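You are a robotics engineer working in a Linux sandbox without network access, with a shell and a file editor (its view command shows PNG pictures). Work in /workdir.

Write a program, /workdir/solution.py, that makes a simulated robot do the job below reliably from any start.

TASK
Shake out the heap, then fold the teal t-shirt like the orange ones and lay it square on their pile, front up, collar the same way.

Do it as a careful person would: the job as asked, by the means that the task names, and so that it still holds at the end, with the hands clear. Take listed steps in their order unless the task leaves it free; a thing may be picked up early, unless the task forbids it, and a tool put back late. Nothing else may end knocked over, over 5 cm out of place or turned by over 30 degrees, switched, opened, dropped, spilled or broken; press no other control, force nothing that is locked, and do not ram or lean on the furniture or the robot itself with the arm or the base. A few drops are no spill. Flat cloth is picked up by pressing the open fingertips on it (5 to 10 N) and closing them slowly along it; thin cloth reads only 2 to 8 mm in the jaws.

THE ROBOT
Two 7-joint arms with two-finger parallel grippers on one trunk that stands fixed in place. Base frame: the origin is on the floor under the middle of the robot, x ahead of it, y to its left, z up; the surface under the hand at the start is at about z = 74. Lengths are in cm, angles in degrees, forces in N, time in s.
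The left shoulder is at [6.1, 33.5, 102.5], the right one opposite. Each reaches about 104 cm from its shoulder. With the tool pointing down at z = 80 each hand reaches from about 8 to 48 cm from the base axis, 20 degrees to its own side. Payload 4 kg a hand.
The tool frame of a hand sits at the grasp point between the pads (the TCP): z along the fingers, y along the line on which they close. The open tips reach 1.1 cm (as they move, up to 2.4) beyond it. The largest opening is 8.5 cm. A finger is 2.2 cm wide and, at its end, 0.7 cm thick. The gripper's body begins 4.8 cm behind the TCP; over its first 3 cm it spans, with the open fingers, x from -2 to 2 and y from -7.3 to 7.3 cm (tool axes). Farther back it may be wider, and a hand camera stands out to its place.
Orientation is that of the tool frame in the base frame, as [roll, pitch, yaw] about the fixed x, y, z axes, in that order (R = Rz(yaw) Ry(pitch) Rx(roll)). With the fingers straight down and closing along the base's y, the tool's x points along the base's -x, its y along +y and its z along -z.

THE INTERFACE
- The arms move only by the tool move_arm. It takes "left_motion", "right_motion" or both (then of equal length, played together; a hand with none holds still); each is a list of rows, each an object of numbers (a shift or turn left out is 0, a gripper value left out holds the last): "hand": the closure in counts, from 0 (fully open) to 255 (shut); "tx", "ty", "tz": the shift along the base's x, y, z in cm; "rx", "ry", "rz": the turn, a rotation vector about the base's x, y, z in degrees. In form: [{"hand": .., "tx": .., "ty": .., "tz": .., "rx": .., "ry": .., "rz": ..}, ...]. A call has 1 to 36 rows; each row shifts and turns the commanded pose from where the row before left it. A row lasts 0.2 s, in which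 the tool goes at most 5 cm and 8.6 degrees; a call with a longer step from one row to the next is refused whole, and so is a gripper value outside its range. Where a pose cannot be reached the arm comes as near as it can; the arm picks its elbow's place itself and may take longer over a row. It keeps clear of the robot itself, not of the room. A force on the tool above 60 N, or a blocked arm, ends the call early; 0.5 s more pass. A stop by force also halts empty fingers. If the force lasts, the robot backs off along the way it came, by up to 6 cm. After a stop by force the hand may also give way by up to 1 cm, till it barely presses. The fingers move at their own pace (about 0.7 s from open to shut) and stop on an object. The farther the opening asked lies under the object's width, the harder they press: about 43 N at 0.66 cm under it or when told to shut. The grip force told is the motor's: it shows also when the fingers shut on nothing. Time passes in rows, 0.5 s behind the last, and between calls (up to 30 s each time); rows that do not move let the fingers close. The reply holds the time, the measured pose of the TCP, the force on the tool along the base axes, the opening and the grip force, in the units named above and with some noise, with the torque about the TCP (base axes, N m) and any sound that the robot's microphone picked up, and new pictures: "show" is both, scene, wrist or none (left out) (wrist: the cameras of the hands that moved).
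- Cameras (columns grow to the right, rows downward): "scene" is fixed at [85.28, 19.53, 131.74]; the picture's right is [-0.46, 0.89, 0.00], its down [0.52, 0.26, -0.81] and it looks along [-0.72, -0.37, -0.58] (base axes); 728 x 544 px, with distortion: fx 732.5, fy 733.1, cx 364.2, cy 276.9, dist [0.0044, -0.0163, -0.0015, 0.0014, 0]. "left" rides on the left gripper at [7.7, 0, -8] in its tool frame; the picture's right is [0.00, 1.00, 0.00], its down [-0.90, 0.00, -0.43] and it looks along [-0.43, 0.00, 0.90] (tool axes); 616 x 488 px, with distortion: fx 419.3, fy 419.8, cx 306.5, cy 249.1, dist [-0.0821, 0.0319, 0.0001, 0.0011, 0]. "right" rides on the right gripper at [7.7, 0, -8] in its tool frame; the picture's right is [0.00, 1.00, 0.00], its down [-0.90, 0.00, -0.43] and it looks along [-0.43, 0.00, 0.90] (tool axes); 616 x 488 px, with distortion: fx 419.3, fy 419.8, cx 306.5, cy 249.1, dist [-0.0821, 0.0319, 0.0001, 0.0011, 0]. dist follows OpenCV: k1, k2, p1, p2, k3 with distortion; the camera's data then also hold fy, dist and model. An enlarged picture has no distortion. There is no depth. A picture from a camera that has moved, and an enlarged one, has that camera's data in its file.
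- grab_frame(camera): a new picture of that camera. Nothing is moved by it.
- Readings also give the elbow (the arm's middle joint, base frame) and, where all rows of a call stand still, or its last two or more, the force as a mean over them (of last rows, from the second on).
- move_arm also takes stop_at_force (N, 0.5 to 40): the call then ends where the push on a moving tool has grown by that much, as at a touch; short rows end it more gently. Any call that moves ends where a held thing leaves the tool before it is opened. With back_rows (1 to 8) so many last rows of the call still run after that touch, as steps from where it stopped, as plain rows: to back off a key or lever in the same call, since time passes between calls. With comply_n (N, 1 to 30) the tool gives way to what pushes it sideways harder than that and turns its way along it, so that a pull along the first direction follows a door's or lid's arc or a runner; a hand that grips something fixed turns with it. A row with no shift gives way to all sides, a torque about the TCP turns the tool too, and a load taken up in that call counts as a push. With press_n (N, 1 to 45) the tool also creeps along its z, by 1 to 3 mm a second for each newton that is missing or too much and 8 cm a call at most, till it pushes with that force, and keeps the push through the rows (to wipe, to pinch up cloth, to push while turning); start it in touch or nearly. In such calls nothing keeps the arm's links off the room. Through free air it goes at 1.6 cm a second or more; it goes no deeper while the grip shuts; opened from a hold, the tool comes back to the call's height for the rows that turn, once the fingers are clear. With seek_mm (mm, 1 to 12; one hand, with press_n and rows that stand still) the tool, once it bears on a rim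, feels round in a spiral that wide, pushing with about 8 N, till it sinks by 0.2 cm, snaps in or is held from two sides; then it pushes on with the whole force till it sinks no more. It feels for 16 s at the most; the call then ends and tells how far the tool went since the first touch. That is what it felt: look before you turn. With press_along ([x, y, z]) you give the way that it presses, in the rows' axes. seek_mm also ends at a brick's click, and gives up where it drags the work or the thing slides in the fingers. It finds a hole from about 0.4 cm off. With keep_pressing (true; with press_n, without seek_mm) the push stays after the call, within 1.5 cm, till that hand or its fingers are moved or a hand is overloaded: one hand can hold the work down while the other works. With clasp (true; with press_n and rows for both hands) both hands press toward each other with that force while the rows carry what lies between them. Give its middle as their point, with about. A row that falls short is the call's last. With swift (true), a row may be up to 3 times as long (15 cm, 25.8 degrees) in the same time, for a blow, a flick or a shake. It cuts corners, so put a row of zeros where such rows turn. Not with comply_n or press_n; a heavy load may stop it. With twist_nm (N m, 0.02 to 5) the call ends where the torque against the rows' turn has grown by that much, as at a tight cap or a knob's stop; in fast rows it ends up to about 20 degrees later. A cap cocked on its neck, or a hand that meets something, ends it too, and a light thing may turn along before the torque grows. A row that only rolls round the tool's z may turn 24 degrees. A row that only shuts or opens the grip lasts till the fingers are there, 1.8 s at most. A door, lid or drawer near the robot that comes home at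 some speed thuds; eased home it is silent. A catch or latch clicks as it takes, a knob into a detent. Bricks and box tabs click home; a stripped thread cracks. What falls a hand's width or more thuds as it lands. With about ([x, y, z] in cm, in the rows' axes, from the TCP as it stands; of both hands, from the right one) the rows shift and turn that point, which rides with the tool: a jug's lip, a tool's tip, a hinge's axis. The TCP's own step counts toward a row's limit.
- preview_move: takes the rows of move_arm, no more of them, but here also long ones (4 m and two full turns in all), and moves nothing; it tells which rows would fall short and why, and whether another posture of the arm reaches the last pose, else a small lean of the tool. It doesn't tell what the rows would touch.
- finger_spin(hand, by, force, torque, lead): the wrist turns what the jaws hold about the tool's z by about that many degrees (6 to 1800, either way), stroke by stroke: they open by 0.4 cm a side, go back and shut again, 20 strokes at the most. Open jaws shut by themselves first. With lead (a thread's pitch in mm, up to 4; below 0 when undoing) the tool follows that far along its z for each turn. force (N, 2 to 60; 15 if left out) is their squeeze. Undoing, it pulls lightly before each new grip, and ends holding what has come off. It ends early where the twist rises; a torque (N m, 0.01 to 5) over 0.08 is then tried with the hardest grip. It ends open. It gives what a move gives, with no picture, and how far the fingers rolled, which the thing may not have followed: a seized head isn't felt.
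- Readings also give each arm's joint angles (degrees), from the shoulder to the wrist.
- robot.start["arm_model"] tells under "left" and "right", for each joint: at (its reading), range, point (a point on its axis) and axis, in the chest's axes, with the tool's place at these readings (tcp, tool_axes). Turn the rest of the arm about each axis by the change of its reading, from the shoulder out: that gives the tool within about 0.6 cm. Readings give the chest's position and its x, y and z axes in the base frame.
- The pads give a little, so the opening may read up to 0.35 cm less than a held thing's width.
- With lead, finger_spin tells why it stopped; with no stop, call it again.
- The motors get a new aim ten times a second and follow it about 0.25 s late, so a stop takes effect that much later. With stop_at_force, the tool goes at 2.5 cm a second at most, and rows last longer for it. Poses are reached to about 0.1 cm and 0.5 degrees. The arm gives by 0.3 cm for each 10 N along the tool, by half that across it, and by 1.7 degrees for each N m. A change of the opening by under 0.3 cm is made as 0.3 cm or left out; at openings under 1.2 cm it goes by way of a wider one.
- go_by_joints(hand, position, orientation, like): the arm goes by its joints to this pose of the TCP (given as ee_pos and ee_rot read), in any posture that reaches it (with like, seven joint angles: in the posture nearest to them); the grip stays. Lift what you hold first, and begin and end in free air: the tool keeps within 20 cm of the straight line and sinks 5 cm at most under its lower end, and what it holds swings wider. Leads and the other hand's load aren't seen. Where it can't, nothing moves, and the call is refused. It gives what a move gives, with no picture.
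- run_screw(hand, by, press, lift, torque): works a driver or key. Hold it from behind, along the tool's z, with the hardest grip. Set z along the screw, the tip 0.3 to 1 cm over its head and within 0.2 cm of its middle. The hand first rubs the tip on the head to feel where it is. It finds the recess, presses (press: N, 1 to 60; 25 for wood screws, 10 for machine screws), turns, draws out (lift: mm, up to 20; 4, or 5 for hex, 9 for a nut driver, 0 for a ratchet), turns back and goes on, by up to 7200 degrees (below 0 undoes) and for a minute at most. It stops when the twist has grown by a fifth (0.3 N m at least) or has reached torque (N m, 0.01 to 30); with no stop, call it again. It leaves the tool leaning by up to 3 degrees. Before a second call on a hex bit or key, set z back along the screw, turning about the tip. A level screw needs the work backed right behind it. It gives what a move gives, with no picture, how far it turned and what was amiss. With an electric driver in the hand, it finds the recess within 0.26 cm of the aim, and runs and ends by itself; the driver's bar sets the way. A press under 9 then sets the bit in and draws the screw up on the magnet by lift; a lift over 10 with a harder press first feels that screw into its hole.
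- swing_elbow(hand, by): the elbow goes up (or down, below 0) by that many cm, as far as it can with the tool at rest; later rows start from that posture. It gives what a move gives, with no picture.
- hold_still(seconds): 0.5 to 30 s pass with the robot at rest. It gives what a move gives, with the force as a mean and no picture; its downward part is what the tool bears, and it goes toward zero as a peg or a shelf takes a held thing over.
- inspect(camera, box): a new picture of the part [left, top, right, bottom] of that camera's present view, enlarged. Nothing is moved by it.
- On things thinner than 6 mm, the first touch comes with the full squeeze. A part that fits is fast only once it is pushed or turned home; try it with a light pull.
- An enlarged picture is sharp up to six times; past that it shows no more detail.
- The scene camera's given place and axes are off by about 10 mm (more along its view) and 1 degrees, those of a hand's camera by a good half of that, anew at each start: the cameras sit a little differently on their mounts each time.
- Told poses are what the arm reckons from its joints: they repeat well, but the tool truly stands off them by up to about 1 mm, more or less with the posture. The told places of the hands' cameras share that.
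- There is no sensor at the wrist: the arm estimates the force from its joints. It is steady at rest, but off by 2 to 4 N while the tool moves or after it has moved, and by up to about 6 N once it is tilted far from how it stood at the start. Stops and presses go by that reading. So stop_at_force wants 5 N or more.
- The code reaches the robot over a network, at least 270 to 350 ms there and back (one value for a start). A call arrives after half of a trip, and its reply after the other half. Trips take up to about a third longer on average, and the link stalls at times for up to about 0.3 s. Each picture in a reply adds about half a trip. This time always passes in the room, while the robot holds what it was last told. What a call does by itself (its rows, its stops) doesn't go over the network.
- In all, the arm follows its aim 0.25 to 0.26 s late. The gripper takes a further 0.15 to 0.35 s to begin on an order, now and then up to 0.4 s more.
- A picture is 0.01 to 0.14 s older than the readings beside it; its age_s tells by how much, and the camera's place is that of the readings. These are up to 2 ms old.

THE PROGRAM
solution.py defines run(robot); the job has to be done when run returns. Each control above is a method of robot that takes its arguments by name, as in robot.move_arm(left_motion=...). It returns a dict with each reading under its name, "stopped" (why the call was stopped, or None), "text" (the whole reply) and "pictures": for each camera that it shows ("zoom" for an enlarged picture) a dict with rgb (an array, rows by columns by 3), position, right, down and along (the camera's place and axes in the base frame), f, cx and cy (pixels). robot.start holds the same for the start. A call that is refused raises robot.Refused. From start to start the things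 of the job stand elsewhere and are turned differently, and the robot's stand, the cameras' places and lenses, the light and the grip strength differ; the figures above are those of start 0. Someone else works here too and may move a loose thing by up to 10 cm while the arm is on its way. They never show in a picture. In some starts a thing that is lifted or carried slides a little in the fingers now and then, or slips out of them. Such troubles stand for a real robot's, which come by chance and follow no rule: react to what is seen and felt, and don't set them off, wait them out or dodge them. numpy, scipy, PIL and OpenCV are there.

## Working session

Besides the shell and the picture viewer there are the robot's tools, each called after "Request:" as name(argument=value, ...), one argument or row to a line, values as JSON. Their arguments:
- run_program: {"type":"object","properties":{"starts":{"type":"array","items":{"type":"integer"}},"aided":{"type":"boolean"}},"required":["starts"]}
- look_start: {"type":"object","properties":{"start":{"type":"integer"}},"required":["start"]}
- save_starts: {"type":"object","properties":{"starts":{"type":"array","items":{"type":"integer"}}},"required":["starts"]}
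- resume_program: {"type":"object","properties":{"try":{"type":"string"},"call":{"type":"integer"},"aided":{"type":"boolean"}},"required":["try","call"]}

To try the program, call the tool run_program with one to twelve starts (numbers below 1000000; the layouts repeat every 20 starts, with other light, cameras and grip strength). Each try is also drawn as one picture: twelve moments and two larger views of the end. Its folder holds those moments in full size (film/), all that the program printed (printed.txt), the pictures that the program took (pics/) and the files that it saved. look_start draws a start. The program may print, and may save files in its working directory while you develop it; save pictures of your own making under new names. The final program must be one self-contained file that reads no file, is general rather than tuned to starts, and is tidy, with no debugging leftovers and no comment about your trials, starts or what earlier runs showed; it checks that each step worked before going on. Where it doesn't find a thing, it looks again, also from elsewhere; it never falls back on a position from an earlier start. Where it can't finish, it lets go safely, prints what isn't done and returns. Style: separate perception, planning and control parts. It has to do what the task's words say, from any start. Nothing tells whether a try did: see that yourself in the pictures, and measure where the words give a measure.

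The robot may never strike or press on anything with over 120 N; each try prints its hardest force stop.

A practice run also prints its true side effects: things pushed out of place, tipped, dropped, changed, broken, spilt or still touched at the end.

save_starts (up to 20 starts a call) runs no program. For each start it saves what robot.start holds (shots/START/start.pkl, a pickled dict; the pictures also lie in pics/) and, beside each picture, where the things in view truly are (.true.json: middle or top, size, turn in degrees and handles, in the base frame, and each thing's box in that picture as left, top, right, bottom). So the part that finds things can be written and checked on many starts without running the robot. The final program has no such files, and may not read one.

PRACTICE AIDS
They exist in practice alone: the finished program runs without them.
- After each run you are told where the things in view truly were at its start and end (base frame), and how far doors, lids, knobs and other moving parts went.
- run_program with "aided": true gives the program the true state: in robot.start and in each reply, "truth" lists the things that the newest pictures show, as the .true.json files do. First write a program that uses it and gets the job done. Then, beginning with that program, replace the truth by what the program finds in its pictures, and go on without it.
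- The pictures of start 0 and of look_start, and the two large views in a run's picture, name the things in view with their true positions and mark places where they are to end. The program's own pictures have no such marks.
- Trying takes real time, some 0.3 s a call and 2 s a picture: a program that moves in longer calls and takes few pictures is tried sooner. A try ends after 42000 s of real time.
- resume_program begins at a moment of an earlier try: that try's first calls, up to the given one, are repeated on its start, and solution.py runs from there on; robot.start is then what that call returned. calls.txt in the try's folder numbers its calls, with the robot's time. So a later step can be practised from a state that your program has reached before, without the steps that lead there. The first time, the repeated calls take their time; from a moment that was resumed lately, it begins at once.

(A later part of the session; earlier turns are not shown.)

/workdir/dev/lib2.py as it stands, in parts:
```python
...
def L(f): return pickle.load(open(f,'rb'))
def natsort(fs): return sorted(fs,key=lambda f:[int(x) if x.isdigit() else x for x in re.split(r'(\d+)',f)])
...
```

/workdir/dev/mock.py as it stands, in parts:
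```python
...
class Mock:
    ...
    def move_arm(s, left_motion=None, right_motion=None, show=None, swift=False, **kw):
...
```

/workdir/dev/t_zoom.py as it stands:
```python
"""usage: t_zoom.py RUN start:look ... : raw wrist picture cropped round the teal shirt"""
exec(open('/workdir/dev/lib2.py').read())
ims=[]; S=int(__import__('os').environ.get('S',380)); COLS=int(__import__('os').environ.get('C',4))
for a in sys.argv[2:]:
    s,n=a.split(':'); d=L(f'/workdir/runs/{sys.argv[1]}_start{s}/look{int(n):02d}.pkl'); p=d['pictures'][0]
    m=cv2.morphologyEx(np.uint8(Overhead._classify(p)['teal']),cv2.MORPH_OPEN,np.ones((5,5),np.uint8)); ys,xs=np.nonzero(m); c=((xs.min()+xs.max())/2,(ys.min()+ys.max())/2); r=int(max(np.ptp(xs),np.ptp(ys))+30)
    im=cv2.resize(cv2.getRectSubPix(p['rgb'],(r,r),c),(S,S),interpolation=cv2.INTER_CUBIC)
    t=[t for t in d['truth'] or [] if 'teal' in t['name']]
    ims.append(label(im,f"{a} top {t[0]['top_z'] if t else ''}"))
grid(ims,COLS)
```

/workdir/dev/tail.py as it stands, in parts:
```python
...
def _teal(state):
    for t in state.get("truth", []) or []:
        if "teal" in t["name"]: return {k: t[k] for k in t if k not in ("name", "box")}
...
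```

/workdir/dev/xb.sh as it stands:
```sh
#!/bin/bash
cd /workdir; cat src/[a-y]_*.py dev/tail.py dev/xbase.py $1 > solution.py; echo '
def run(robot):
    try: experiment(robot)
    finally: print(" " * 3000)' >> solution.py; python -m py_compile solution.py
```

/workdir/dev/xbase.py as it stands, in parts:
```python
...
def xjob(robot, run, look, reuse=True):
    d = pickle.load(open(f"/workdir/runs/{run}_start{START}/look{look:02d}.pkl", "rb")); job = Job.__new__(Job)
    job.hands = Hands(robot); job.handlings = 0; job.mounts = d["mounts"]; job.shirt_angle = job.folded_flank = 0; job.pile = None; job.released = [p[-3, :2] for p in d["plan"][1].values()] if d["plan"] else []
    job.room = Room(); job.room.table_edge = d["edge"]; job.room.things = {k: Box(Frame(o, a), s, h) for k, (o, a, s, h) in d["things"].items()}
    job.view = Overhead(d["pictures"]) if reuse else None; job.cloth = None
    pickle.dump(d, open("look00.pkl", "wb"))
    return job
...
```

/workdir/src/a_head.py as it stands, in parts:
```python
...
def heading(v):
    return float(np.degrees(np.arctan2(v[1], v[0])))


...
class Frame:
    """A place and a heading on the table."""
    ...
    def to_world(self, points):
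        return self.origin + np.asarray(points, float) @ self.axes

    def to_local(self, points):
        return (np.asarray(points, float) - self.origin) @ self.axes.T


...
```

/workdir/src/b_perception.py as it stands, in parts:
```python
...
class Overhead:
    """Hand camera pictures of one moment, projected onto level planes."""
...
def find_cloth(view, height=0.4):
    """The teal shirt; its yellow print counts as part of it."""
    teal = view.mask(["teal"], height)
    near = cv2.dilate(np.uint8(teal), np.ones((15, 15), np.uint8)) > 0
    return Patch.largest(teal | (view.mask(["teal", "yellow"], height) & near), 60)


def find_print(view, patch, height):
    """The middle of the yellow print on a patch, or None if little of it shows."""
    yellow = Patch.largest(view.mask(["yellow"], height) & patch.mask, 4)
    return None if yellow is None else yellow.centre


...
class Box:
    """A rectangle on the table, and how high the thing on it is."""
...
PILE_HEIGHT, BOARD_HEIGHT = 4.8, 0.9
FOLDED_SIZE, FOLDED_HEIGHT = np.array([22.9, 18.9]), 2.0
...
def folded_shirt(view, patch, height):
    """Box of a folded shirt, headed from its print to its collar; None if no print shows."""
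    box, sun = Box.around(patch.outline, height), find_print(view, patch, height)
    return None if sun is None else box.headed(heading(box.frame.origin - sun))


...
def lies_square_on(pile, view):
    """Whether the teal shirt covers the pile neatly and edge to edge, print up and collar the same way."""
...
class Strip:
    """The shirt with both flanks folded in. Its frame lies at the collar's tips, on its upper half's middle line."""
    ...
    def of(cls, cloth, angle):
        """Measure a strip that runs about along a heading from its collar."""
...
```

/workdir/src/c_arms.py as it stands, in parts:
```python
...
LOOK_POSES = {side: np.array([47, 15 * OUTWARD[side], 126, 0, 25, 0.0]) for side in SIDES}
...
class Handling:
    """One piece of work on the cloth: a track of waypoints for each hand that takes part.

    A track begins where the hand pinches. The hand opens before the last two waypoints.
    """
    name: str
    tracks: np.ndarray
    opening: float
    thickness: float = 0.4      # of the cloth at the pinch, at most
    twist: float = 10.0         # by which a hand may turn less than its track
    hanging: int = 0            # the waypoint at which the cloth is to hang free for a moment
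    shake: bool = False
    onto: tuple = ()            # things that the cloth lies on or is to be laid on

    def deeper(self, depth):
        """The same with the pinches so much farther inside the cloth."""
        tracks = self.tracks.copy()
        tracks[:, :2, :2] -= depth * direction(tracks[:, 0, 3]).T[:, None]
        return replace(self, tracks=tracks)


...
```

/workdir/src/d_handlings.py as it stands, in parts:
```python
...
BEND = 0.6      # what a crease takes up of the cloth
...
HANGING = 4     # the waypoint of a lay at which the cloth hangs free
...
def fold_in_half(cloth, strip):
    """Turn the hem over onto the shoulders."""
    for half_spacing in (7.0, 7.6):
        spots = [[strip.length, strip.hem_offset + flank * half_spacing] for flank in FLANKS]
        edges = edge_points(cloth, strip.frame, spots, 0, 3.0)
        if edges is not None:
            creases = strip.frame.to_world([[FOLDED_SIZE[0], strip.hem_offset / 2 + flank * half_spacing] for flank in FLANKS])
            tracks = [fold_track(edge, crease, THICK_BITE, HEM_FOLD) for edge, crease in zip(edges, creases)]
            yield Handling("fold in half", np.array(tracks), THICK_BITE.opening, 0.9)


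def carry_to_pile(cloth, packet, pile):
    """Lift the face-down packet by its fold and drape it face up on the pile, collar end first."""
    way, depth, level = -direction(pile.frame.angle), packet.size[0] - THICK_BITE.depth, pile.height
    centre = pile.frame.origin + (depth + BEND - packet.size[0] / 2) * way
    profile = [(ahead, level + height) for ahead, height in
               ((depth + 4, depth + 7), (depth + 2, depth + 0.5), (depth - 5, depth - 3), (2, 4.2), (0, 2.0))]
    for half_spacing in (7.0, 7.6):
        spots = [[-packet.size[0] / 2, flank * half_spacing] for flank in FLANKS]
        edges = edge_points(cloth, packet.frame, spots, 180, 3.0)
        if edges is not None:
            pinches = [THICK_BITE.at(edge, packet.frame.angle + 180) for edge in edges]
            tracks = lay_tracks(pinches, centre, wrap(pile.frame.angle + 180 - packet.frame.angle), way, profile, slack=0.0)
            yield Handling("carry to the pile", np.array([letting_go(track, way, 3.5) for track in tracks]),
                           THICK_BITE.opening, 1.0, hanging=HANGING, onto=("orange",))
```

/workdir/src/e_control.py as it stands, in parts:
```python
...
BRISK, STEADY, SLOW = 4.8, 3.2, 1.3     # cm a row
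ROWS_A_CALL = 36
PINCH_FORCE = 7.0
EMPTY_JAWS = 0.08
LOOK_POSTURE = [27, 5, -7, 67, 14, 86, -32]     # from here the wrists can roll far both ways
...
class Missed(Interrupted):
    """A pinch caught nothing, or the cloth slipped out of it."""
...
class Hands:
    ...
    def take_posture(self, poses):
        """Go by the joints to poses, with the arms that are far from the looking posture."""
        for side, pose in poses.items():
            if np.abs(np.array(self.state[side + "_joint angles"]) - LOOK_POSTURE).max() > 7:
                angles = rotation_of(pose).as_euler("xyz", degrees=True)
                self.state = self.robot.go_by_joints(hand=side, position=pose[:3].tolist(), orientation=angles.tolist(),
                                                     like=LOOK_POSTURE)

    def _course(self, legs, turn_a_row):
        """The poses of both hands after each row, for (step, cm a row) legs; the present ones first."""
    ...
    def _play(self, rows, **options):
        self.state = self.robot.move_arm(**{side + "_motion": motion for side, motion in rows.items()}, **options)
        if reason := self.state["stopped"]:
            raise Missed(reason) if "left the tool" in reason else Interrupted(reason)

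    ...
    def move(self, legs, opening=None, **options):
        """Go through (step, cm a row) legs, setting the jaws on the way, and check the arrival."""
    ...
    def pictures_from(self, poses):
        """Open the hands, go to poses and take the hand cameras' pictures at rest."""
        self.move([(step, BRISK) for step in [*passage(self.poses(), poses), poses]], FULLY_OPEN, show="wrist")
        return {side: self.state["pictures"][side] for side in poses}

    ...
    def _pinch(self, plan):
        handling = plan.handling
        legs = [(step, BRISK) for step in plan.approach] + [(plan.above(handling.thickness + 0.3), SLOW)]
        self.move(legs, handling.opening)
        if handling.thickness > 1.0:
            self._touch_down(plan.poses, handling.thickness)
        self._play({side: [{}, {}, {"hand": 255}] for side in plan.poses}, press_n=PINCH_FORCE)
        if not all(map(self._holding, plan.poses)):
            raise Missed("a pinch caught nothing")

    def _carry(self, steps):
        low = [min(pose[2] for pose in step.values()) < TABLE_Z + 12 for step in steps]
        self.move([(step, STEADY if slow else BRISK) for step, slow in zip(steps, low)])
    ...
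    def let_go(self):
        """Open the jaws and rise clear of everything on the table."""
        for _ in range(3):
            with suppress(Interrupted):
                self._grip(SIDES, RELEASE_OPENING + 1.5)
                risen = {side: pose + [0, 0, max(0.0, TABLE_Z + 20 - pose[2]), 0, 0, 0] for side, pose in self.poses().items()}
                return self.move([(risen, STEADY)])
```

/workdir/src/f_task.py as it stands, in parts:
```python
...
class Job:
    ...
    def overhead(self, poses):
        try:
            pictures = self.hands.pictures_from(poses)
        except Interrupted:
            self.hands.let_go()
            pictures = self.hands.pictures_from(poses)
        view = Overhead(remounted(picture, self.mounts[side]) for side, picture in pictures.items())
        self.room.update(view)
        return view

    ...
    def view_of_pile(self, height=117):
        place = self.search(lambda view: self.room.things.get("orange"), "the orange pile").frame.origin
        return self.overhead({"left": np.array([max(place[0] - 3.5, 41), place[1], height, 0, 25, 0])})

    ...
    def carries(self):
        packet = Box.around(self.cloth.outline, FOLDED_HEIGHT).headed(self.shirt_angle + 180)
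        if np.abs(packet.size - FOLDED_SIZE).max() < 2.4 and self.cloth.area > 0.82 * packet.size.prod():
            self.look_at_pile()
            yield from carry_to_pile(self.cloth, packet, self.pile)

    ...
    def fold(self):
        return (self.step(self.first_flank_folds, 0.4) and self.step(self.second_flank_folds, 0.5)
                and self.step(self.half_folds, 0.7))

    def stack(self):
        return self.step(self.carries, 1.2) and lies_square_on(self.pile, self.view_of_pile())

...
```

View /workdir/runs/021_start110/film.png

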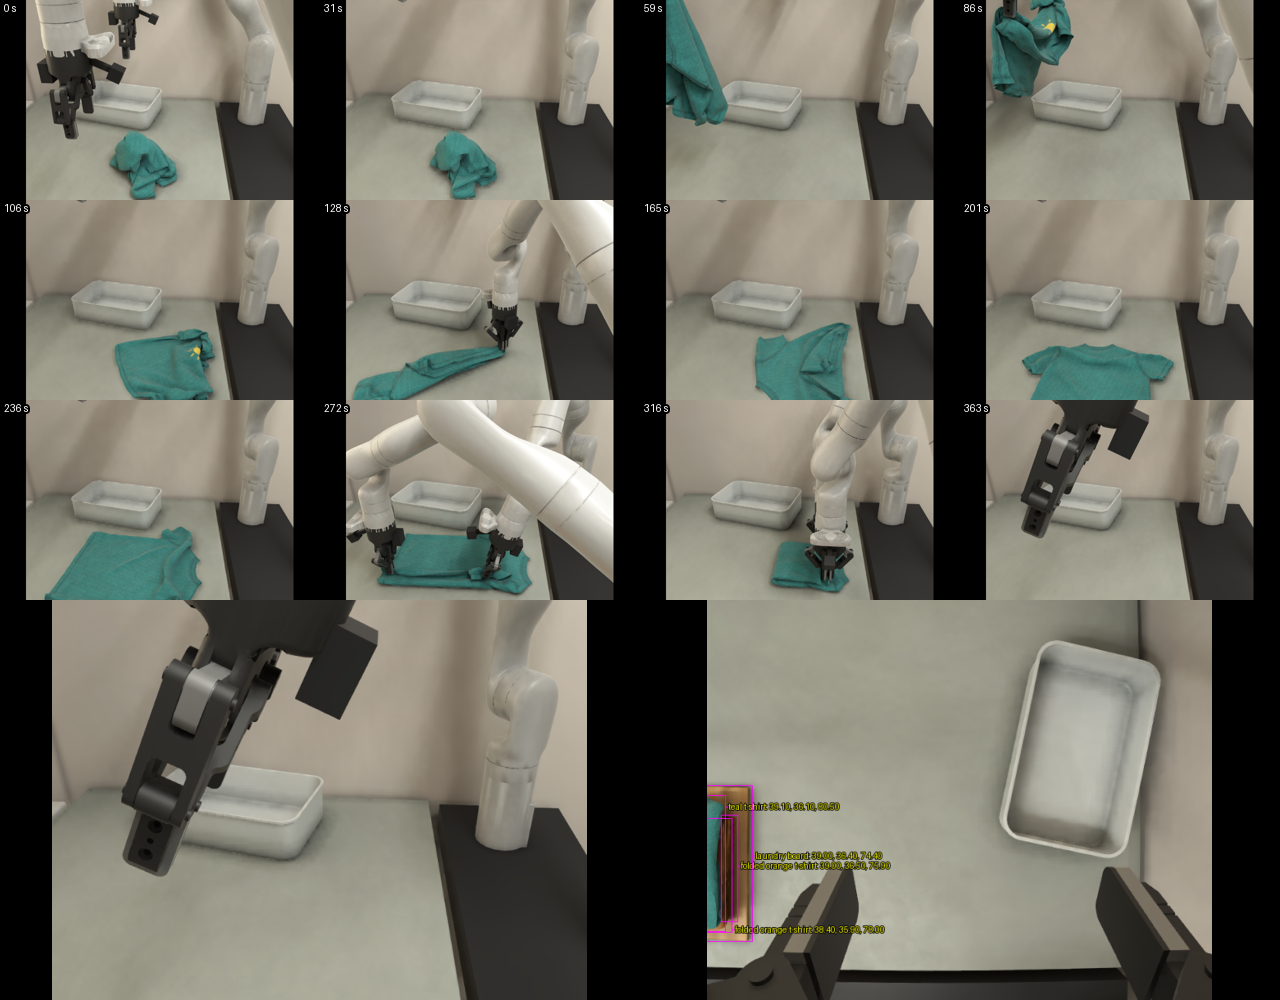

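```bash
cd /workdir && cat dev/xbase.py dev/variant.py; tail -5 runs/021_start112/calls.txt | cut -c1-200; cat dev/lib2.py; grep -n "" runs/021_start112/calls.txt | cut -c1-110 | sed -n 55,100p
```

```text
# ---- resume harness ----
import glob, json
def xjob(robot, run, look, reuse=True):
    d = pickle.load(open(f"/workdir/runs/{run}_start{START}/look{look:02d}.pkl", "rb")); job = Job.__new__(Job)
    job.hands = Hands(robot); job.handlings = 0; job.mounts = d["mounts"]; job.shirt_angle = job.folded_flank = 0; job.pile = None; job.released = [p[-3, :2] for p in d["plan"][1].values()] if d["plan"] else []
    job.room = Room(); job.room.table_edge = d["edge"]; job.room.things = {k: Box(Frame(o, a), s, h) for k, (o, a, s, h) in d["things"].items()}
    job.view = Overhead(d["pictures"]) if reuse else None; job.cloth = None
    pickle.dump(d, open("look00.pkl", "wb"))
    return job
def snap(job): job.hands.robot.grab_frame(camera="scene")
def side_view(job, xy, z=76.0):
    """right wrist camera looks obliquely at a spot"""
    job.hands.pictures_from({"right": np.array([xy[0] - 2, xy[1] - 22, z + 16, 90, 0, 62])})
81 266.9 s move_arm
82 269.6 s move_arm
83 273.8 s move_arm
84 276.8 s go_by_joints
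85 279.0 s move_arm
import glob, json, pickle, time, re, sys
for _f in sorted(glob.glob('/workdir/src/[a-y]_*.py')): exec(compile(open(_f).read(),_f,'exec'))
def L(f): return pickle.load(open(f,'rb'))
def natsort(fs): return sorted(fs,key=lambda f:[int(x) if x.isdigit() else x for x in re.split(r'(\d+)',f)])
def px(p,k=1): return (int(round(k*(p[1]-MAP_ORIGIN[1])/CELL)),int(round(k*(p[0]-MAP_ORIGIN[0])/CELL)))
def grid(ims,cols,name='/workdir/dev/v.png'):
    ims=list(ims)
    while len(ims)%cols: ims.append(np.zeros_like(ims[0]))
    cv2.imwrite(name,np.vstack([np.hstack(ims[i:i+cols]) for i in range(0,len(ims),cols)])[:,:,::-1])
def rgbview(view,h=0.4):
    seen=view.seen(h).astype(np.float32); ims=[cv2.remap(p['rgb'],*m,cv2.INTER_LINEAR) for p,m in zip(view.pictures,view._maps[h])]
    return (sum(i*s[...,None] for i,s in zip(ims,seen))/np.maximum(seen.sum(0),1)[...,None]).astype(np.uint8)
def poly(im,P,col,k=1,closed=True): cv2.polylines(im,[np.array([px(p,k) for p in P],np.int32)],closed,col,1)
def crop(im,x0=17,x1=82,y0=-32,y1=32,k=1):
    a,b=px((x0,y0),k),px((x1,y1),k); return im[a[1]:b[1],a[0]:b[0]].copy()
def label(im,t,y=13): cv2.putText(im,str(t),(3,y),0,0.45,(255,0,0),1); return im
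55:55 191.0 s move_arm
56:56 193.0 s move_arm
57:57 196.1 s move_arm
58:58 198.5 s go_by_joints
59:59 199.4 s preview_move
60:60 204.5 s move_arm
61:61 208.3 s move_arm
62:62 210.7 s move_arm
63:63 212.4 s move_arm
64:64 214.6 s move_arm
65:65 217.7 s move_arm
66:66 220.3 s go_by_joints
67:67 220.8 s preview_move
68:68 226.2 s move_arm
69:69 229.8 s move_arm
70:70 233.0 s move_arm
71:71 234.8 s move_arm
72:72 236.9 s move_arm
73:73 240.3 s move_arm
74:74 243.5 s go_by_joints
75:75 245.7 s move_arm
76:76 247.2 s preview_move
77:77 253.0 s move_arm
78:78 256.3 s move_arm
79:79 260.7 s move_arm
80:80 264.4 s move_arm
81:81 266.9 s move_arm
82:82 269.6 s move_arm
83:83 273.8 s move_arm
84:84 276.8 s go_by_joints
85:85 279.0 s move_arm
```

```bash
cd /workdir && grep -n " 17[0-9]\.[0-9] s" runs/021_start112/calls.txt; python - <<'E'
import re
p='/workdir/src/e_control.py'; s=open(p).read()
s=s.replace("PINCH_FORCE = 7.0","PINCH_FORCE = 8.0")
s=s.replace('''            raise Missed("a pinch caught nothing")
''','''            raise Missed("a pinch caught nothing")
        if max(self.state[side + "_gripper_width"] for side in plan.poses) < handling.all_layers:
            raise Missed("the pinches caught only the top layer")
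''')
open(p,'w').write(s)
p='/workdir/src/c_arms.py'; s=open(p).read()
s=s.replace('''    twist: float = 10.0 ''','''    all_layers: float = 0.0     # what shut jaws read at least if no layer is left behind
    twist: float = 10.0 ''')
open(p,'w').write(s)
p='/workdir/src/d_handlings.py'; s=open(p).read()
s=s.replace('''THICK_BITE.opening, 0.9)''','''THICK_BITE.opening, 0.9, all_layers=0.28)''')
s=s.replace('''THICK_BITE.opening, 1.0, hanging=HANGING, onto''','''THICK_BITE.opening, 1.0, all_layers=0.4, hanging=HANGING, onto''')
s=s.replace('''(depth + BEND - packet.size[0] / 2) * way''','''(depth + 2 * BEND - packet.size[0] / 2) * way''')
open(p,'w').write(s)
p='/workdir/src/f_task.py'; s=open(p).read()
s=s.replace('''        if np.abs(packet.size - FOLDED_SIZE).max() < 2.4 and''','''        if np.abs(packet.size + [2 * BEND, 0] - FOLDED_SIZE).max() < 2.2 and''')
open(p,'w').write(s)
E
cat > dev/x1.py <<'E'
def low_views(job):
    c = job.pile.frame.origin
    for arm, pose in (("right", [c[0] - 2, c[1] - 30, 84, 90, 0, 66]), ("left", [c[0] + 2, c[1] - 6, 104, 0, 10, 10])):
        try:
            job.hands.pictures_from({arm: np.array(pose, float)})
            print("VIEW", _teal(job.hands.state))
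            job.hands.pictures_from(LOOK_POSES)
        except Interrupted as e: print("view", e)
def pat(job, spots):
    for spot in spots:
        xy = job.pile.frame.to_world(spot); a = job.pile.frame.angle
        job.hands.move([({"left": np.array([*xy, 90, a, 0, 0])}, BRISK), ({"left": np.array([*xy, 85.5, a, 0, 0])}, SLOW)], 4.0)
        job.hands._play({"left": [{}]}, press_n=8.0)
        job.hands.move([({"left": np.array([*xy, 90, a, 0, 0])}, STEADY)])
def experiment(robot):
    SCENE[0] = False
    job = xjob(robot, "021", 6)
    job.hands.take_posture(LOOK_POSES)
    print(job.fold() and job.stack())
    low_views(job)
    pat(job, [(-6, 0), (-2, 0), (2, 0)])
    print(lies_square_on(job.pile, job.view_of_pile()))
    low_views(job)
E
dev/xb.sh dev/x1.py
```

```text
50:50 173.0 s move_arm
51:51 175.2 s preview_move
```

Request:
resume_program(
  try="021_start112",
  call=50,
  aided=true,
)

```text
start 112: the program crashed; ended at 308 s after 51 calls; force stops 0; side effects: none; picture: runs/022_start112/film.png
truly, at the start (base frame, cm): teal t-shirt middle [43.5, 1.3, 77.4], its own corners (two of the hem, then the upper outer ends) [[44.2, 5.7, 74.1], [46.2, 0.7, 74.2], [44.5, -10.2, 74.1], [37.7, 5.3, 74.1]], the middle of its top edge [43.4, -1.6, 79.7], 19% lying open; folded orange t-shirt middle [45.0, 36.3, 78.0], turned -70.0 degrees; folded orange t-shirt middle [45.3, 37.1, 75.9], turned -73.0 degrees; laundry board middle [45.3, 36.9, 74.4], turned -71.0 degrees; laundry tub middle [63.2, -31.3, 78.2], turned -82.0 degrees
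truly, at the end (base frame, cm): teal t-shirt middle [44.0, 35.1, 80.5], its own corners (two of the hem, then the upper outer ends) [[50.5, 40.4, 79.9], [52.5, 33.7, 79.7], [46.8, 32.0, 80.9], [45.1, 37.5, 81.1]], the middle of its top edge [55.7, 38.1, 79.2], 28% lying open; folded orange t-shirt middle [45.0, 36.3, 78.0], turned -70.0 degrees; folded orange t-shirt middle [45.3, 37.1, 75.9], turned -73.0 degrees; laundry board middle [45.3, 36.9, 74.4], turned -71.0 degrees; laundry tub middle [63.2, -31.3, 78.2], turned -82.0 degrees
truly, parts that move: window handle turns from 0 (shut) to 90 (open) degrees: 0 at the start, 0 to 0 on the way, 0 at the end
show="wrist")
    ~~~~~~~~~^^^^^^^^^^^^^^^^^^^^^^^^^^^^^^^^^^^^^^^^^^^^^^^^^^^^^^^^^^^^^^^^^^^^^^^^^^^^^^^^^^^^^^^^^^^^^^
  File "solution.py", line 1171, in move
    self._play(rows, **(options if len(course) < 2 else {}))
    ~~~~~~~~~~^^^^^^^^^^^^^^^^^^^^^^^^^^^^^^^^^^^^^^^^^^^^^^
  File "solution.py", line 1490, in play
    try: _play(self, rows, **options)
         ~~~~~^^^^^^^^^^^^^^^^^^^^^^^
  File "solution.py", line 1156, in _play
    raise Missed(reason) if "left the tool" in reason else Interrupted(reason)
<run_path>.Interrupted: stopped in row 4 (right hand): the arm was blocked (upper arm on something outside); the commanded pose is now the measured one

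During handling of the above exception, another exception occurred:

Traceback (most recent call last):
  File "solution.py", line 1588, in run
    try: experiment(robot)
         ~~~~~~~~~~^^^^^^^
  File "solution.py", line 1584, in experiment
    print(lies_square_on(job.pile, job.view_of_pile()))
                                   ~~~~~~~~~~~~~~~~^^
  File "solution.py", line 1313, in view_of_pile
    return self.overhead({"left": np.array([max(place[0] - 3.5, 41), place[1], height, 0, 25, 0])})
           ~~~~~~~~~~~~~^^^^^^^^^^^^^^^^^^^^^^^^^^^^^^^^^^^^^^^^^^^^^^^^^^^^^^^^^^^^^^^^^^^^^^^^^^^
  File "solution.py", line 1513, in overhead
    view = _overhead(self, poses); SEQ[0] += 1
  File "solution.py", line 1290, in overhead
    pictures = self.hands.pictures_from(poses)
  File "solution.py", line 1178, in pictures_from
    self.move([(step, BRISK) for step in [*passage(self.poses(), poses), poses]], FULLY_OPEN, show="wrist")
    ~~~~~~~~~^^^^^^^^^^^^^^^^^^^^^^^^^^^^^^^^^^^^^^^^^^^^^^^^^^^^^^^^^^^^^^^^^^^^^^^^^^^^^^^^^^^^^^^^^^^^^^
  File "solution.py", line 1171, in move
    self._play(rows, **(options if len(course) < 2 else {}))
    ~~~~~~~~~~^^^^^^^^^^^^^^^^^^^^^^^^^^^^^^^^^^^^^^^^^^^^^^
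  File "solution.py", line 1490, in play
    try: _play(self, rows, **options)
         ~~~~~^^^^^^^^^^^^^^^^^^^^^^^
  File "solution.py", line 1156, in _play
    raise Missed(reason) if "left the tool" in reason else Interrupted(reason)
<run_path>.Interrupted: stopped in row 4 (right hand): the arm was blocked (upper arm on something outside); the commanded pose is now the measured one
```

```bash
cd /workdir && cut -c1-260 runs/022_start112/printed.txt | grep -v "^ *$" | sed -n '/DO carry/,$p' | head -50; ls runs/022_start112/pics/*.png | tail -12
```

```text
DO carry to the pile {'right': ([43.7, -7.2, 76.2, 101.4, -3.9, 19.6], [40.3, 26.2, 83.0, 109.5, -6.7, 18.9]), 'left': ([40.9, 7.3, 76.3, 101.4, 0.0, 0.0], [35.4, 40.2, 83.1, 109.5, 0.0, 0.0])}
   t=254.7 real=1537 n=24 {} None | l [40.9, 7.3, 77.6] F[-0.2, -0.6, 0.8] w4.84 g0.1 q7=-138.6 el[28, 18, 135] | r [43.7, -7.2, 77.4] F[-0.1, 0.9, 1.8] w4.84 g0.2 q7=91.9 el[35, -30, 133] |
   t=258.2 real=1595 n=3 {'press_n': 8.0} None | r [43.7, -7.0, 77.2] F[-0.2, -0.2, 8.1] w0.69 g26.0 q7=91.9 el[35, -30, 133] | l [40.9, 7.2, 77.2] F[-1.5, -1.0, 7.8] w0.76 g16.8 q7=-138.4 el[28, 18, 135] |
   t=262.6 real=1668 n=14 {} None | l [56.2, 47.6, 105.7] F[0.6, -2.9, -0.2] w0.71 g15.3 q7=-89.4 el[26, 38, 139] | r [60.1, 32.8, 105.2] F[-0.1, 0.9, 1.5] w0.64 g25.5 q7=66.6 el[33, -11, 127] |
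   t=265.4 real=1727 n=10 {} None | l [35.4, 40.2, 83.1] F[0.4, -0.8, 0.0] w0.76 g16.5 q7=-88.9 el[21, 36, 142] | r [40.4, 26.2, 83.2] F[1.0, 0.9, 2.8] w0.64 g25.3 q7=60.0 el[30, -9, 127] |
   t=267.6 real=1768 n=1 {} None | r [40.3, 26.2, 83.0] F[-0.3, 1.3, 2.7] w3.04 g0.1 q7=59.9 el[30, -8, 126] | l [35.4, 40.3, 83.1] F[1.0, -0.6, 0.5] w3.04 g0.0 q7=-88.3 el[21, 36, 142] |
   t=270.3 real=1790 n=6 {} None | l [32.2, 39.0, 95.1] F[1.4, -0.2, 0.2] w3.04 g0.1 q7=-96.5 el[7, 34, 144] | r [37.0, 25.0, 94.9] F[0.3, 1.4, 0.9] w3.04 g0.1 q7=54.6 el[26, -12, 132] |
STEP carries True
   t=275.3 real=1794 n=17 {'show': 'wrist'} None | l [47.1, 15.0, 126.0] F[-0.2, 0.8, 0.2] w8.48 g0.0 q7=-31.9 el[9, 32, 144] | r [47.1, -14.9, 126.1] F[1.2, -0.4, 1.8] w8.48 g0.1 q7=-30.3 el[9, -31, 144] |
LOOK 5 t 275.3 active 76 {'centre': [44.0, 35.1, 80.5], 'corners': [[31.9, 40.8, 80.4], [37.1, 24.2, 80.1], [57.8, 30.5, 79.3], [52.6, 46.6, 79.6]], 'top_z': 83.0, 'own_corners': [[50.5, 40.4, 79.9], [52.5, 33.7, 79.7], [46.8, 32.0, 80.9], [45.1, 37.5, 81.1]],
   t=280.3 real=1800 n=7 {'show': 'wrist'} None | l [42.1, 35.8, 116.9] F[0.2, 0.1, 0.1] w8.48 g0.0 q7=3.1 el[-2, 35, 144] | r [47.1, -15.0, 126.0] F[0.5, -1.4, 0.4] w8.48 g0.0 q7=-31.9 el[9, -32, 144] |
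LOOK 6 t 280.3 active 76 {'centre': [44.0, 35.1, 80.5], 'corners': [[31.9, 40.8, 80.4], [37.1, 24.2, 80.1], [57.8, 30.5, 79.3], [52.6, 46.6, 79.6]], 'top_z': 83.0, 'own_corners': [[50.5, 40.4, 79.9], [52.5, 33.7, 79.7], [46.8, 32.0, 80.9], [45.1, 37.5, 81.1]],
FINAL True turn -4.0 size [23.1 18.5] over [ 0.3 -0.9  0.2  0.8] fill 0.92 out 0.7
True
   t=284.8 real=1804 n=17 {'show': 'wrist'} stopped in row 14 (right hand): the arm was blocked; the commanded pose is now the measured one | l [42.3, 35.7, 116.8] F[0.0, -0.4, 0.3] w8.48 g0.0 q7=2.6 el[-2, 35, 144] | r [43.8, 1.7, 94.5] F[0.8, -2.0, 3.0] w8.4
view stopped in row 14 (right hand): the arm was blocked; the commanded pose is now the measured one
   t=287.1 real=1807 n=5 {'show': 'wrist'} stopped in row 2 (right hand): the arm was blocked (upper arm on something outside); the commanded pose is now the measured one | l [43.0, 35.7, 115.2] F[0.9, 0.0, 1.1] w8.48 g0.0 q7=2.5 el[0, 34, 144] | r [42.8, 1.8,
view stopped in row 2 (right hand): the arm was blocked (upper arm on something outside); the commanded pose is now the measured one
   t=290.2 real=1809 n=10 {} None | l [39.7, 34.3, 85.6] F[-0.9, -1.7, -0.2] w4.07 g0.0 q7=-11.7 el[21, 32, 142] |
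   t=291.2 real=1810 n=1 {'press_n': 8.0} None | l [39.7, 34.3, 85.2] F[0.4, -1.0, -0.5] w4.07 g0.0 q7=-11.5 el[22, 32, 142] |
   t=292.4 real=1811 n=2 {} None | l [39.8, 34.3, 90.1] F[-0.5, -1.2, -0.4] w4.07 g0.1 q7=-12.4 el[17, 32, 143] |
   t=294.2 real=1814 n=5 {} None | l [43.4, 35.6, 85.4] F[1.2, -1.4, -0.6] w4.07 g0.0 q7=-9.3 el[24, 33, 141] |
   t=295.2 real=1818 n=1 {'press_n': 8.0} None | l [43.4, 35.6, 85.1] F[1.5, -0.8, -0.1] w4.07 g0.1 q7=-9.2 el[24, 33, 140] |
   t=296.4 real=1821 n=2 {} None | l [43.5, 35.6, 90.1] F[-0.4, 0.0, -0.5] w4.07 g0.0 q7=-11.2 el[20, 32, 142] |
   t=298.2 real=1823 n=5 {} None | l [47.3, 37.0, 85.5] F[0.8, -0.7, -0.1] w4.07 g0.1 q7=-7.2 el[26, 33, 139] |
   t=299.1 real=1828 n=1 {'press_n': 8.0} None | l [47.3, 37.0, 85.1] F[0.1, -1.5, 0.7] w4.07 g0.1 q7=-7.1 el[27, 33, 139] |
   t=300.4 real=1836 n=2 {} None | l [47.2, 37.0, 90.1] F[1.6, -2.0, -0.9] w4.07 g0.0 q7=-8.7 el[23, 33, 141] |
   t=302.7 real=1838 n=7 {'show': 'wrist'} stopped in row 4 (right hand): the arm was blocked (upper arm on something outside); the commanded pose is now the measured one | l [45.4, 38.3, 100.1] F[-0.4, 0.4, 0.4] w8.53 g0.1 q7=-0.4 el[12, 34, 144] | r [41.8, 0
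   t=304.6 real=1840 n=1 {} None | l [45.4, 38.3, 100.1] F[-0.4, 0.4, 0.5] w4.52 g0.0 q7=-0.4 el[12, 34, 144] | r [41.8, 0.8, 94.5] F[0.7, 1.2, 1.3] w4.48 g0.1 q7=93.4 el[29, -42, 136] |
   t=305.6 real=1840 n=1 {} None | l [45.4, 38.3, 100.1] F[-0.4, 0.4, 0.4] w4.52 g0.1 q7=-0.4 el[12, 34, 144] | r [41.8, 0.8, 94.5] F[0.5, 1.1, 1.4] w4.48 g0.1 q7=93.4 el[29, -42, 136] |
   t=307.8 real=1843 n=5 {'show': 'wrist'} stopped in row 4 (right hand): the arm was blocked (upper arm on something outside); the commanded pose is now the measured one | l [44.1, 39.5, 107.8] F[1.3, -0.8, -0.6] w8.53 g0.0 q7=6.9 el[5, 34, 145] | r [40.8, -0
Traceback (most recent call last):
  File "solution.py", line 1287, in overhead
    pictures = self.hands.pictures_from(poses)
  File "solution.py", line 1178, in pictures_from
    self.move([(step, BRISK) for step in [*passage(self.poses(), poses), poses]], FULLY_OPEN, show="wrist")
    ~~~~~~~~~^^^^^^^^^^^^^^^^^^^^^^^^^^^^^^^^^^^^^^^^^^^^^^^^^^^^^^^^^^^^^^^^^^^^^^^^^^^^^^^^^^^^^^^^^^^^^^
  File "solution.py", line 1171, in move
    self._play(rows, **(options if len(course) < 2 else {}))
    ~~~~~~~~~~^^^^^^^^^^^^^^^^^^^^^^^^^^^^^^^^^^^^^^^^^^^^^^
  File "solution.py", line 1490, in play
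    try: _play(self, rows, **options)
         ~~~~~^^^^^^^^^^^^^^^^^^^^^^^
  File "solution.py", line 1156, in _play
    raise Missed(reason) if "left the tool" in reason else Interrupted(reason)
<run_path>.Interrupted: stopped in row 4 (right hand): the arm was blocked (upper arm on something outside); the commanded pose is now the measured one
During handling of the above exception, another exception occurred:
Traceback (most recent call last):
runs/022_start112/pics/113_left.png
runs/022_start112/pics/113_right.png
runs/022_start112/pics/116_left.png
runs/022_start112/pics/116_right.png
runs/022_start112/pics/117_left.png
runs/022_start112/pics/117_right.png
runs/022_start112/pics/118_left.png
runs/022_start112/pics/118_right.png
runs/022_start112/pics/129_left.png
runs/022_start112/pics/129_right.png
runs/022_start112/pics/132_left.png
runs/022_start112/pics/132_right.png
```

```bash
cd /workdir && python - <<'E'
import cv2,numpy as np
ims=[cv2.imread(f'/workdir/runs/022_start112/pics/{n}.png') for n in ('116_left','117_right')]
cv2.imwrite('/workdir/dev/v.png',cv2.convertScaleAbs(cv2.resize(np.hstack(ims),None,fx=1.3,fy=1.3,interpolation=cv2.INTER_CUBIC),alpha=1.8))
E
```

```text
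(no output)
```

View /workdir/dev/v.png

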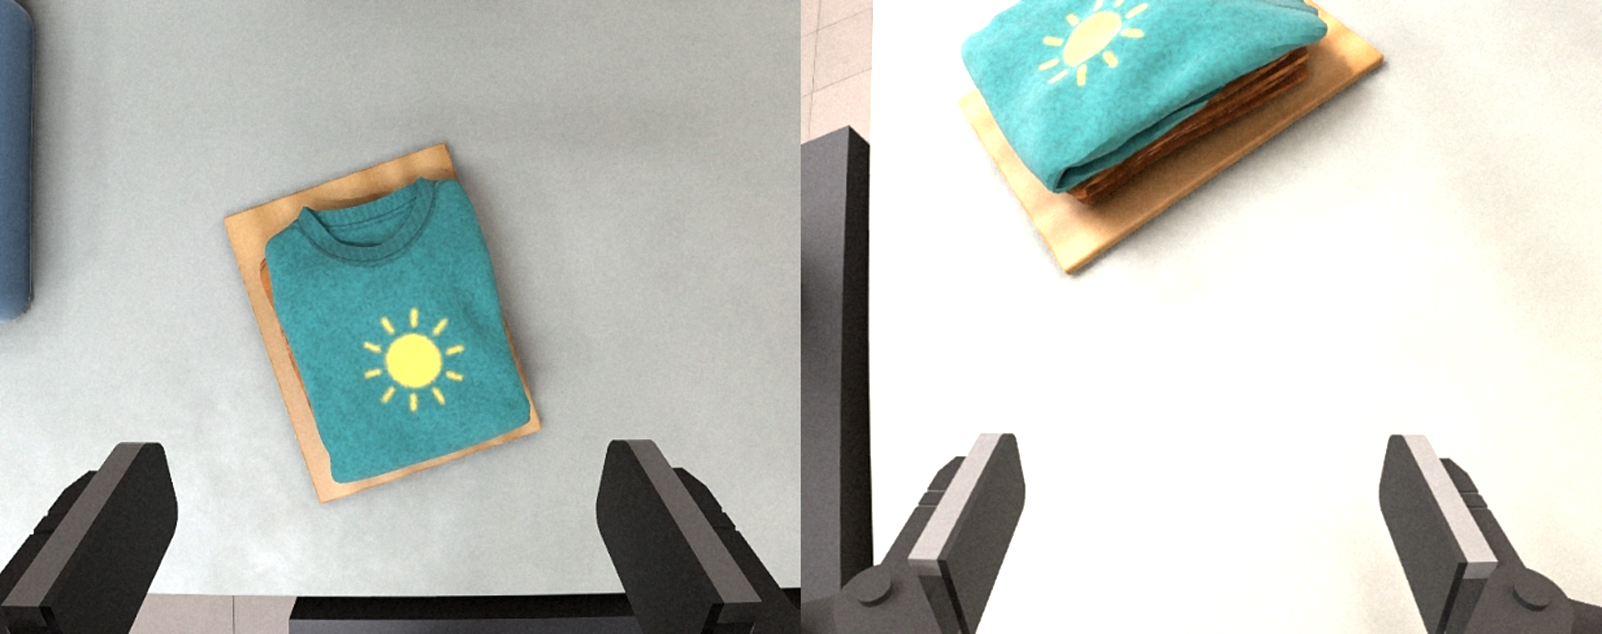

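```bash
cd /workdir && grep -n " 280\.[0-9] s" runs/022_start112/calls.txt; python - <<'E'
p='/workdir/src/e_control.py'; s=open(p).read()
s=s.replace('''                                                     like=LOOK_POSTURE)
''','''                                                     like=LOOK_POSTURE)
                self.yaws[side] = pose[3]
''')
open(p,'w').write(s)
p='/workdir/src/f_task.py'; s=open(p).read()
s=s.replace('''            self.hands.let_go()
            pictures = self.hands.pictures_from(poses)
''','''            self.hands.let_go()
            self.hands.take_posture(LOOK_POSES)
            pictures = self.hands.pictures_from(poses)
''')
open(p,'w').write(s)
E
cat > dev/x1.py <<'E'
def pat(job, spots):
    for spot in spots:
        xy = job.pile.frame.to_world(spot); a = job.pile.frame.angle
        job.hands.move([({"left": np.array([*xy, 88, a, 0, 0])}, BRISK), ({"left": np.array([*xy, 85.0, a, 0, 0])}, SLOW)], 3.0)
        s = job.hands.state = job.hands.robot.move_arm(left_motion=[{"tz": -0.5}] * 7, stop_at_force=8.0)
        print("PAT", s["left_ee_pos"], s["left_contact_force"], s["stopped"])
        job.hands.move([({"left": np.array([*xy, 88, a, 0, 0])}, STEADY)])
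def experiment(robot):
    SCENE[0] = False
    job = xjob(robot, "022", 6)
    job.pile = Box(Frame(np.array([45.0, 36.3]), 20.0), FOLDED_SIZE, PILE_HEIGHT)
    pat(job, [(0, 0)])
    print(lies_square_on(job.pile, job.view_of_pile()))
    pat(job, [(-4, 0), (-8, 0), (4, 0)])
    print(lies_square_on(job.pile, job.view_of_pile()))
    pat(job, [(-6, 4), (-6, -4), (-2, 4), (-2, -4)])
    print(lies_square_on(job.pile, job.view_of_pile()))
E
dev/xb.sh dev/x1.py
```

```text
86:86 280.3 s move_arm
```

Request:
resume_program(
  try="022_start112",
  call=86,
  aided=true,
)

```text
start 112: the program ran to its end; ended at 337 s after 27 calls; force stops 0; side effects: none; picture: runs/023_start112/film.png
truly, at the start (base frame, cm): teal t-shirt middle [43.5, 1.3, 77.4], its own corners (two of the hem, then the upper outer ends) [[44.2, 5.7, 74.1], [46.2, 0.7, 74.2], [44.5, -10.2, 74.1], [37.7, 5.3, 74.1]], the middle of its top edge [43.4, -1.6, 79.7], 19% lying open; folded orange t-shirt middle [45.0, 36.3, 78.0], turned -70.0 degrees; folded orange t-shirt middle [45.3, 37.1, 75.9], turned -73.0 degrees; laundry board middle [45.3, 36.9, 74.4], turned -71.0 degrees; laundry tub middle [63.2, -31.3, 78.2], turned -82.0 degrees
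truly, at the end (base frame, cm): teal t-shirt middle [44.1, 35.1, 80.3], its own corners (two of the hem, then the upper outer ends) [[50.3, 40.4, 79.5], [52.9, 33.7, 79.6], [47.2, 31.9, 80.6], [45.1, 37.5, 80.5]], the middle of its top edge [55.7, 38.2, 79.2], 28% lying open; folded orange t-shirt middle [45.0, 36.3, 78.0], turned -70.0 degrees; folded orange t-shirt middle [45.3, 37.1, 75.9], turned -73.0 degrees; laundry board middle [45.3, 36.9, 74.4], turned -71.0 degrees
```

```bash
cd /workdir && grep -E "PAT|LOOK|FINAL" runs/023_start112/printed.txt | cut -c1-220; python dev/t_zoom.py 023 112:0 112:1 112:2 112:3
```

```text
PAT [45.11, 36.31, 82.49] [0.0, -1.8, 4.3] stopped in row 7 (left hand): the force on the tool changed by as much as was asked; the commanded pose now lies on the row's line, as far along as the tool got
LOOK 1 t 289.6 active 0 {'centre': [44.1, 35.1, 80.4], 'corners': [[31.9, 40.8, 80.4], [37.1, 24.2, 80.2], [57.8, 30.5, 79.5], [52.6, 46.5, 79.7]], 'top_z': 82.5, 'own_corners': [[50.4, 40.4, 79.7], [52.6, 33.7, 79.7], [
FINAL True turn -4.3 size [22.9 18.5] over [ 0.5 -1.  -0.1  0.9] fill 0.92 out 0.6
PAT [41.35, 34.9, 82.3] [0.5, -0.9, 3.6] stopped in row 7 (left hand): the force on the tool changed by as much as was asked; the commanded pose now lies on the row's line, as far along as the tool got
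PAT [37.64, 33.55, 82.09] [0.8, -0.3, 4.0] stopped in row 7 (left hand): the force on the tool changed by as much as was asked; the commanded pose now lies on the row's line, as far along as the tool got
PAT [48.78, 37.72, 82.44] [0.3, -0.9, 4.2] stopped in row 7 (left hand): the force on the tool changed by as much as was asked; the commanded pose now lies on the row's line, as far along as the tool got
LOOK 2 t 310.6 active 0 {'centre': [44.1, 35.1, 80.4], 'corners': [[32.0, 40.8, 80.5], [37.2, 24.2, 80.3], [58.0, 30.8, 79.5], [52.6, 46.7, 79.6]], 'top_z': 82.6, 'own_corners': [[50.3, 40.3, 79.5], [52.9, 33.7, 79.6], [
FINAL True turn -4.3 size [23.2 18.4] over [ 0.7 -1.  -0.1  0.8] fill 0.92 out 0.6
PAT [38.1, 38.03, 82.28] [-0.5, -0.8, 4.0] stopped in row 7 (left hand): the force on the tool changed by as much as was asked; the commanded pose now lies on the row's line, as far along as the tool got
PAT [40.85, 30.47, 82.3] [0.5, -1.4, 4.4] stopped in row 7 (left hand): the force on the tool changed by as much as was asked; the commanded pose now lies on the row's line, as far along as the tool got
PAT [41.93, 39.39, 82.36] [1.2, -1.4, 4.2] stopped in row 7 (left hand): the force on the tool changed by as much as was asked; the commanded pose now lies on the row's line, as far along as the tool got
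PAT [44.61, 31.78, 82.41] [-0.1, -0.1, 4.0] stopped in row 7 (left hand): the force on the tool changed by as much as was asked; the commanded pose now lies on the row's line, as far along as the tool got
LOOK 3 t 336.5 active 0 {'centre': [44.1, 35.1, 80.3], 'corners': [[32.0, 40.8, 80.4], [37.2, 24.2, 80.3], [57.9, 30.6, 79.5], [52.5, 46.7, 79.7]], 'top_z': 82.4, 'own_corners': [[50.3, 40.4, 79.5], [52.9, 33.7, 79.6], [
FINAL True turn -4.4 size [23.  18.6] over [ 0.5 -1.1 -0.   1. ] fill 0.92 out 0.6
```

View /workdir/dev/v.png

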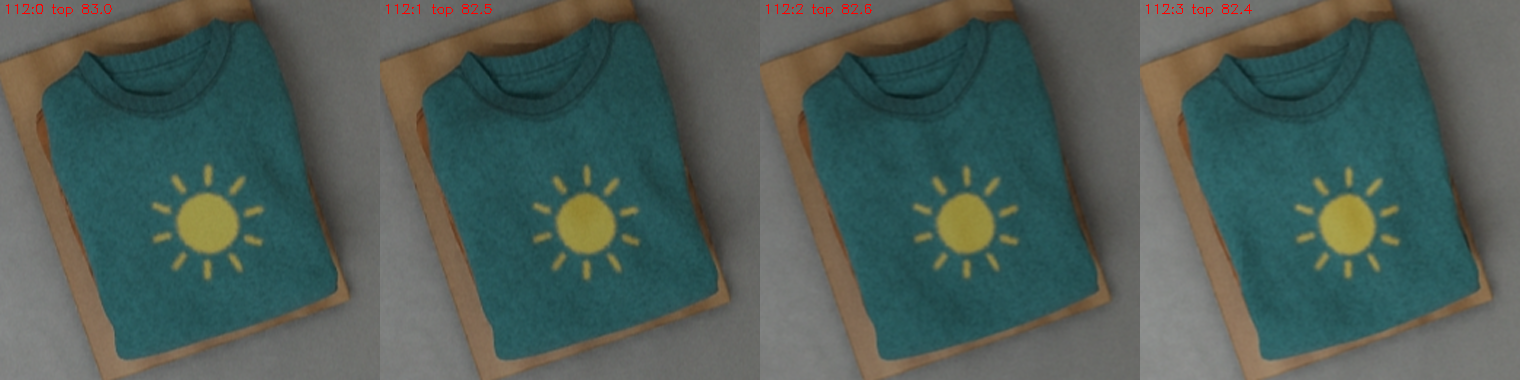

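```bash
cd /workdir && cat > dev/t_collar.py <<'E'
exec(open('/workdir/dev/lib2.py').read())
for run in sys.argv[1:]:
  for dname in natsort(glob.glob(f'/workdir/runs/{run}_start*')):
    D=[L(f) for f in natsort(glob.glob(dname+'/look*.pkl'))]
    names=[d['plan'][0] if d['plan'] else '' for d in D]
    for i,d in enumerate(D):
        t=[t for t in d['truth'] or [] if 'teal' in t['name']]
        if not t or i==0: continue
        neck=np.array(t[0]['neck'][:2])
        if names[i]=='fold a flank' and names[i-1]=='fold a flank':
            v=Overhead(d['pictures']); c=find_cloth(v,0.7); st=Strip.of(c,heading(c.centre-neck))
            print(dname.split('/')[-1],i+1,'strip measured',round(st.collar_offset,1),'true',st.frame.to_local(neck).round(1))
        if names[i]=='carry to the pile' and len(d['pictures'])==1:
            v=Overhead(d['pictures']); c=find_cloth(v,6.8); sh=c and folded_shirt(v,c,6.8)
            if not sh: continue
            sun=sh.frame.to_local(find_print(v,c,6.8)); P=sh.frame.to_local(c.outline)
            o=[t for t in d['truth'] if 'orange' in t['name']][0]; pf=Frame(np.array(o['centre'][:2]),o['yaw']+90)
            K=pf.to_local(np.array(t[0]['corners'])[:,:2]); far=K[K[:,0]>0]
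            tips=[P[h][P[h][:,0].argmax()] for h in (P[:,1]>0,P[:,1]<0)]
            print(dname.split('/')[-1],i+1,'FINAL sun',sun.round(1),'sun on pile',pf.to_local(find_print(v,c,6.8)).round(1),'tips',np.round(tips,1).tolist(),'neck in box',sh.frame.to_local(neck).round(1),'neck on pile',pf.to_local(neck).round(1),'vs corners',round(pf.to_local(neck)[1]-far[:,1].mean(),1))
E
python dev/t_collar.py 012 014 015 021 022
```

```text
012_start4 5 FINAL sun [-3.  -0.7] sun on pile [-2.4 -0.5] tips [[11.8, 4.9], [11.8, -5.0]] neck in box [11.4 -0.1] neck on pile [12.  -0.2] vs corners 0.3
014_start7 13 strip measured -0.8 true [ 1.  -0.7]
014_start7 17 FINAL sun [-3.7  0.7] sun on pile [-3.1  0.7] tips [[11.1, 5.6], [11.1, -4.9]] neck in box [10.6  0.2] neck on pile [11.2  1.4] vs corners -0.4
014_start9 12 strip measured -0.1 true [1.1 0.1]
014_start9 16 FINAL sun [-3.9 -1.3] sun on pile [-3.6 -0.4] tips [[11.2, 3.3], [10.6, -0.2]] neck in box [10.5 -2.1] neck on pile [10.7 -1.5] vs corners -1.4
015_start3 12 strip measured -0.4 true [ 1.3 -0.6]
015_start3 16 FINAL sun [-3.3  0.4] sun on pile [-2.1  0.6] tips [[11.0, 4.8], [11.0, -5.3]] neck in box [10.8 -0.5] neck on pile [12.  -0.2] vs corners -0.7
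015_start4 11 strip measured 0.3 true [0.9 0.2]
015_start4 15 FINAL sun [-3.2 -0.3] sun on pile [-2.5  0. ] tips [[11.0, 5.1], [11.0, -5.1]] neck in box [10.8 -0.1] neck on pile [11.5  0.1] vs corners 0.1
015_start5 13 strip measured -0.8 true [ 0.8 -1.3]
015_start5 17 FINAL sun [-2.8 -1.4] sun on pile [-1.8 -0.4] tips [[11.4, 3.1], [11.4, -7.0]] neck in box [10.9 -2.4] neck on pile [11.9 -0.5] vs corners -1.1
015_start13 13 strip measured 0.4 true [1.  0.8]
015_start13 17 FINAL sun [-3.5 -1. ] sun on pile [-2.8 -0.5] tips [[11.2, 3.9], [10.7, -5.9]] neck in box [10.7 -1.2] neck on pile [11.4  0.5] vs corners -0.6
021_start106 10 strip measured -1.2 true [ 1.1 -1.1]
021_start106 14 FINAL sun [-4.1 -1.5] sun on pile [-3.5 -1.8] tips [[11.3, 2.6], [10.5, -0.6]] neck in box [10.1 -2.4] neck on pile [10.6 -2.9] vs corners -1.8
021_start108 14 strip measured -0.6 true [ 1.  -0.4]
021_start108 18 FINAL sun [-1.   0.9] sun on pile [-1.7  1. ] tips [[12.9, 4.8], [12.9, -5.2]] neck in box [12.7 -0.5] neck on pile [12.1  0.1] vs corners -1.2
021_start110 11 strip measured 0.2 true [ 0.8 -0.2]
021_start110 15 FINAL sun [-2.9  0. ] sun on pile [-1.6  0.5] tips [[11.2, 4.9], [11.2, -5.3]] neck in box [10.6 -0.2] neck on pile [11.9  0.3] vs corners -0.1
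021_start111 11 strip measured 0.0 true [1.3 0.4]
021_start111 15 FINAL sun [-3.8  0.4] sun on pile [-3.8  0.7] tips [[10.8, 5.7], [11.3, -4.6]] neck in box [10.6  0.4] neck on pile [10.6  1.1] vs corners 0.4
021_start112 8 strip measured -0.6 true [ 1.  -0.5]
021_start112 12 FINAL sun [-2.6 -0.3] sun on pile [-1.8  0.2] tips [[11.8, 3.8], [11.0, -6.3]] neck in box [11.  -0.9] neck on pile [11.8  0.7] vs corners -1.0
021_start114 9 strip measured -0.1 true [ 1.3 -0. ]
021_start114 13 FINAL sun [-3.4 -0.7] sun on pile [-3.1 -0.4] tips [[11.5, 3.8], [11.3, -6.0]] neck in box [11. -1.] neck on pile [11.3 -0.8] vs corners -0.2
021_start114 20 strip measured -0.7 true [ 0.8 -0.1]
021_start114 24 FINAL sun [-3.4 -1. ] sun on pile [-3.4 -0.5] tips [[11.7, 3.9], [11.3, -6.4]] neck in box [11.  -1.1] neck on pile [10.9 -2. ] vs corners -1.0
022_start112 3 strip measured -0.5 true [ 1.  -0.6]
022_start112 7 FINAL sun [-3.2 -0.7] sun on pile [-3.  -1.3] tips [[11.6, 4.6], [11.3, -5.3]] neck in box [10.5 -0.4] neck on pile [10.7 -2. ] vs corners -0.6
```

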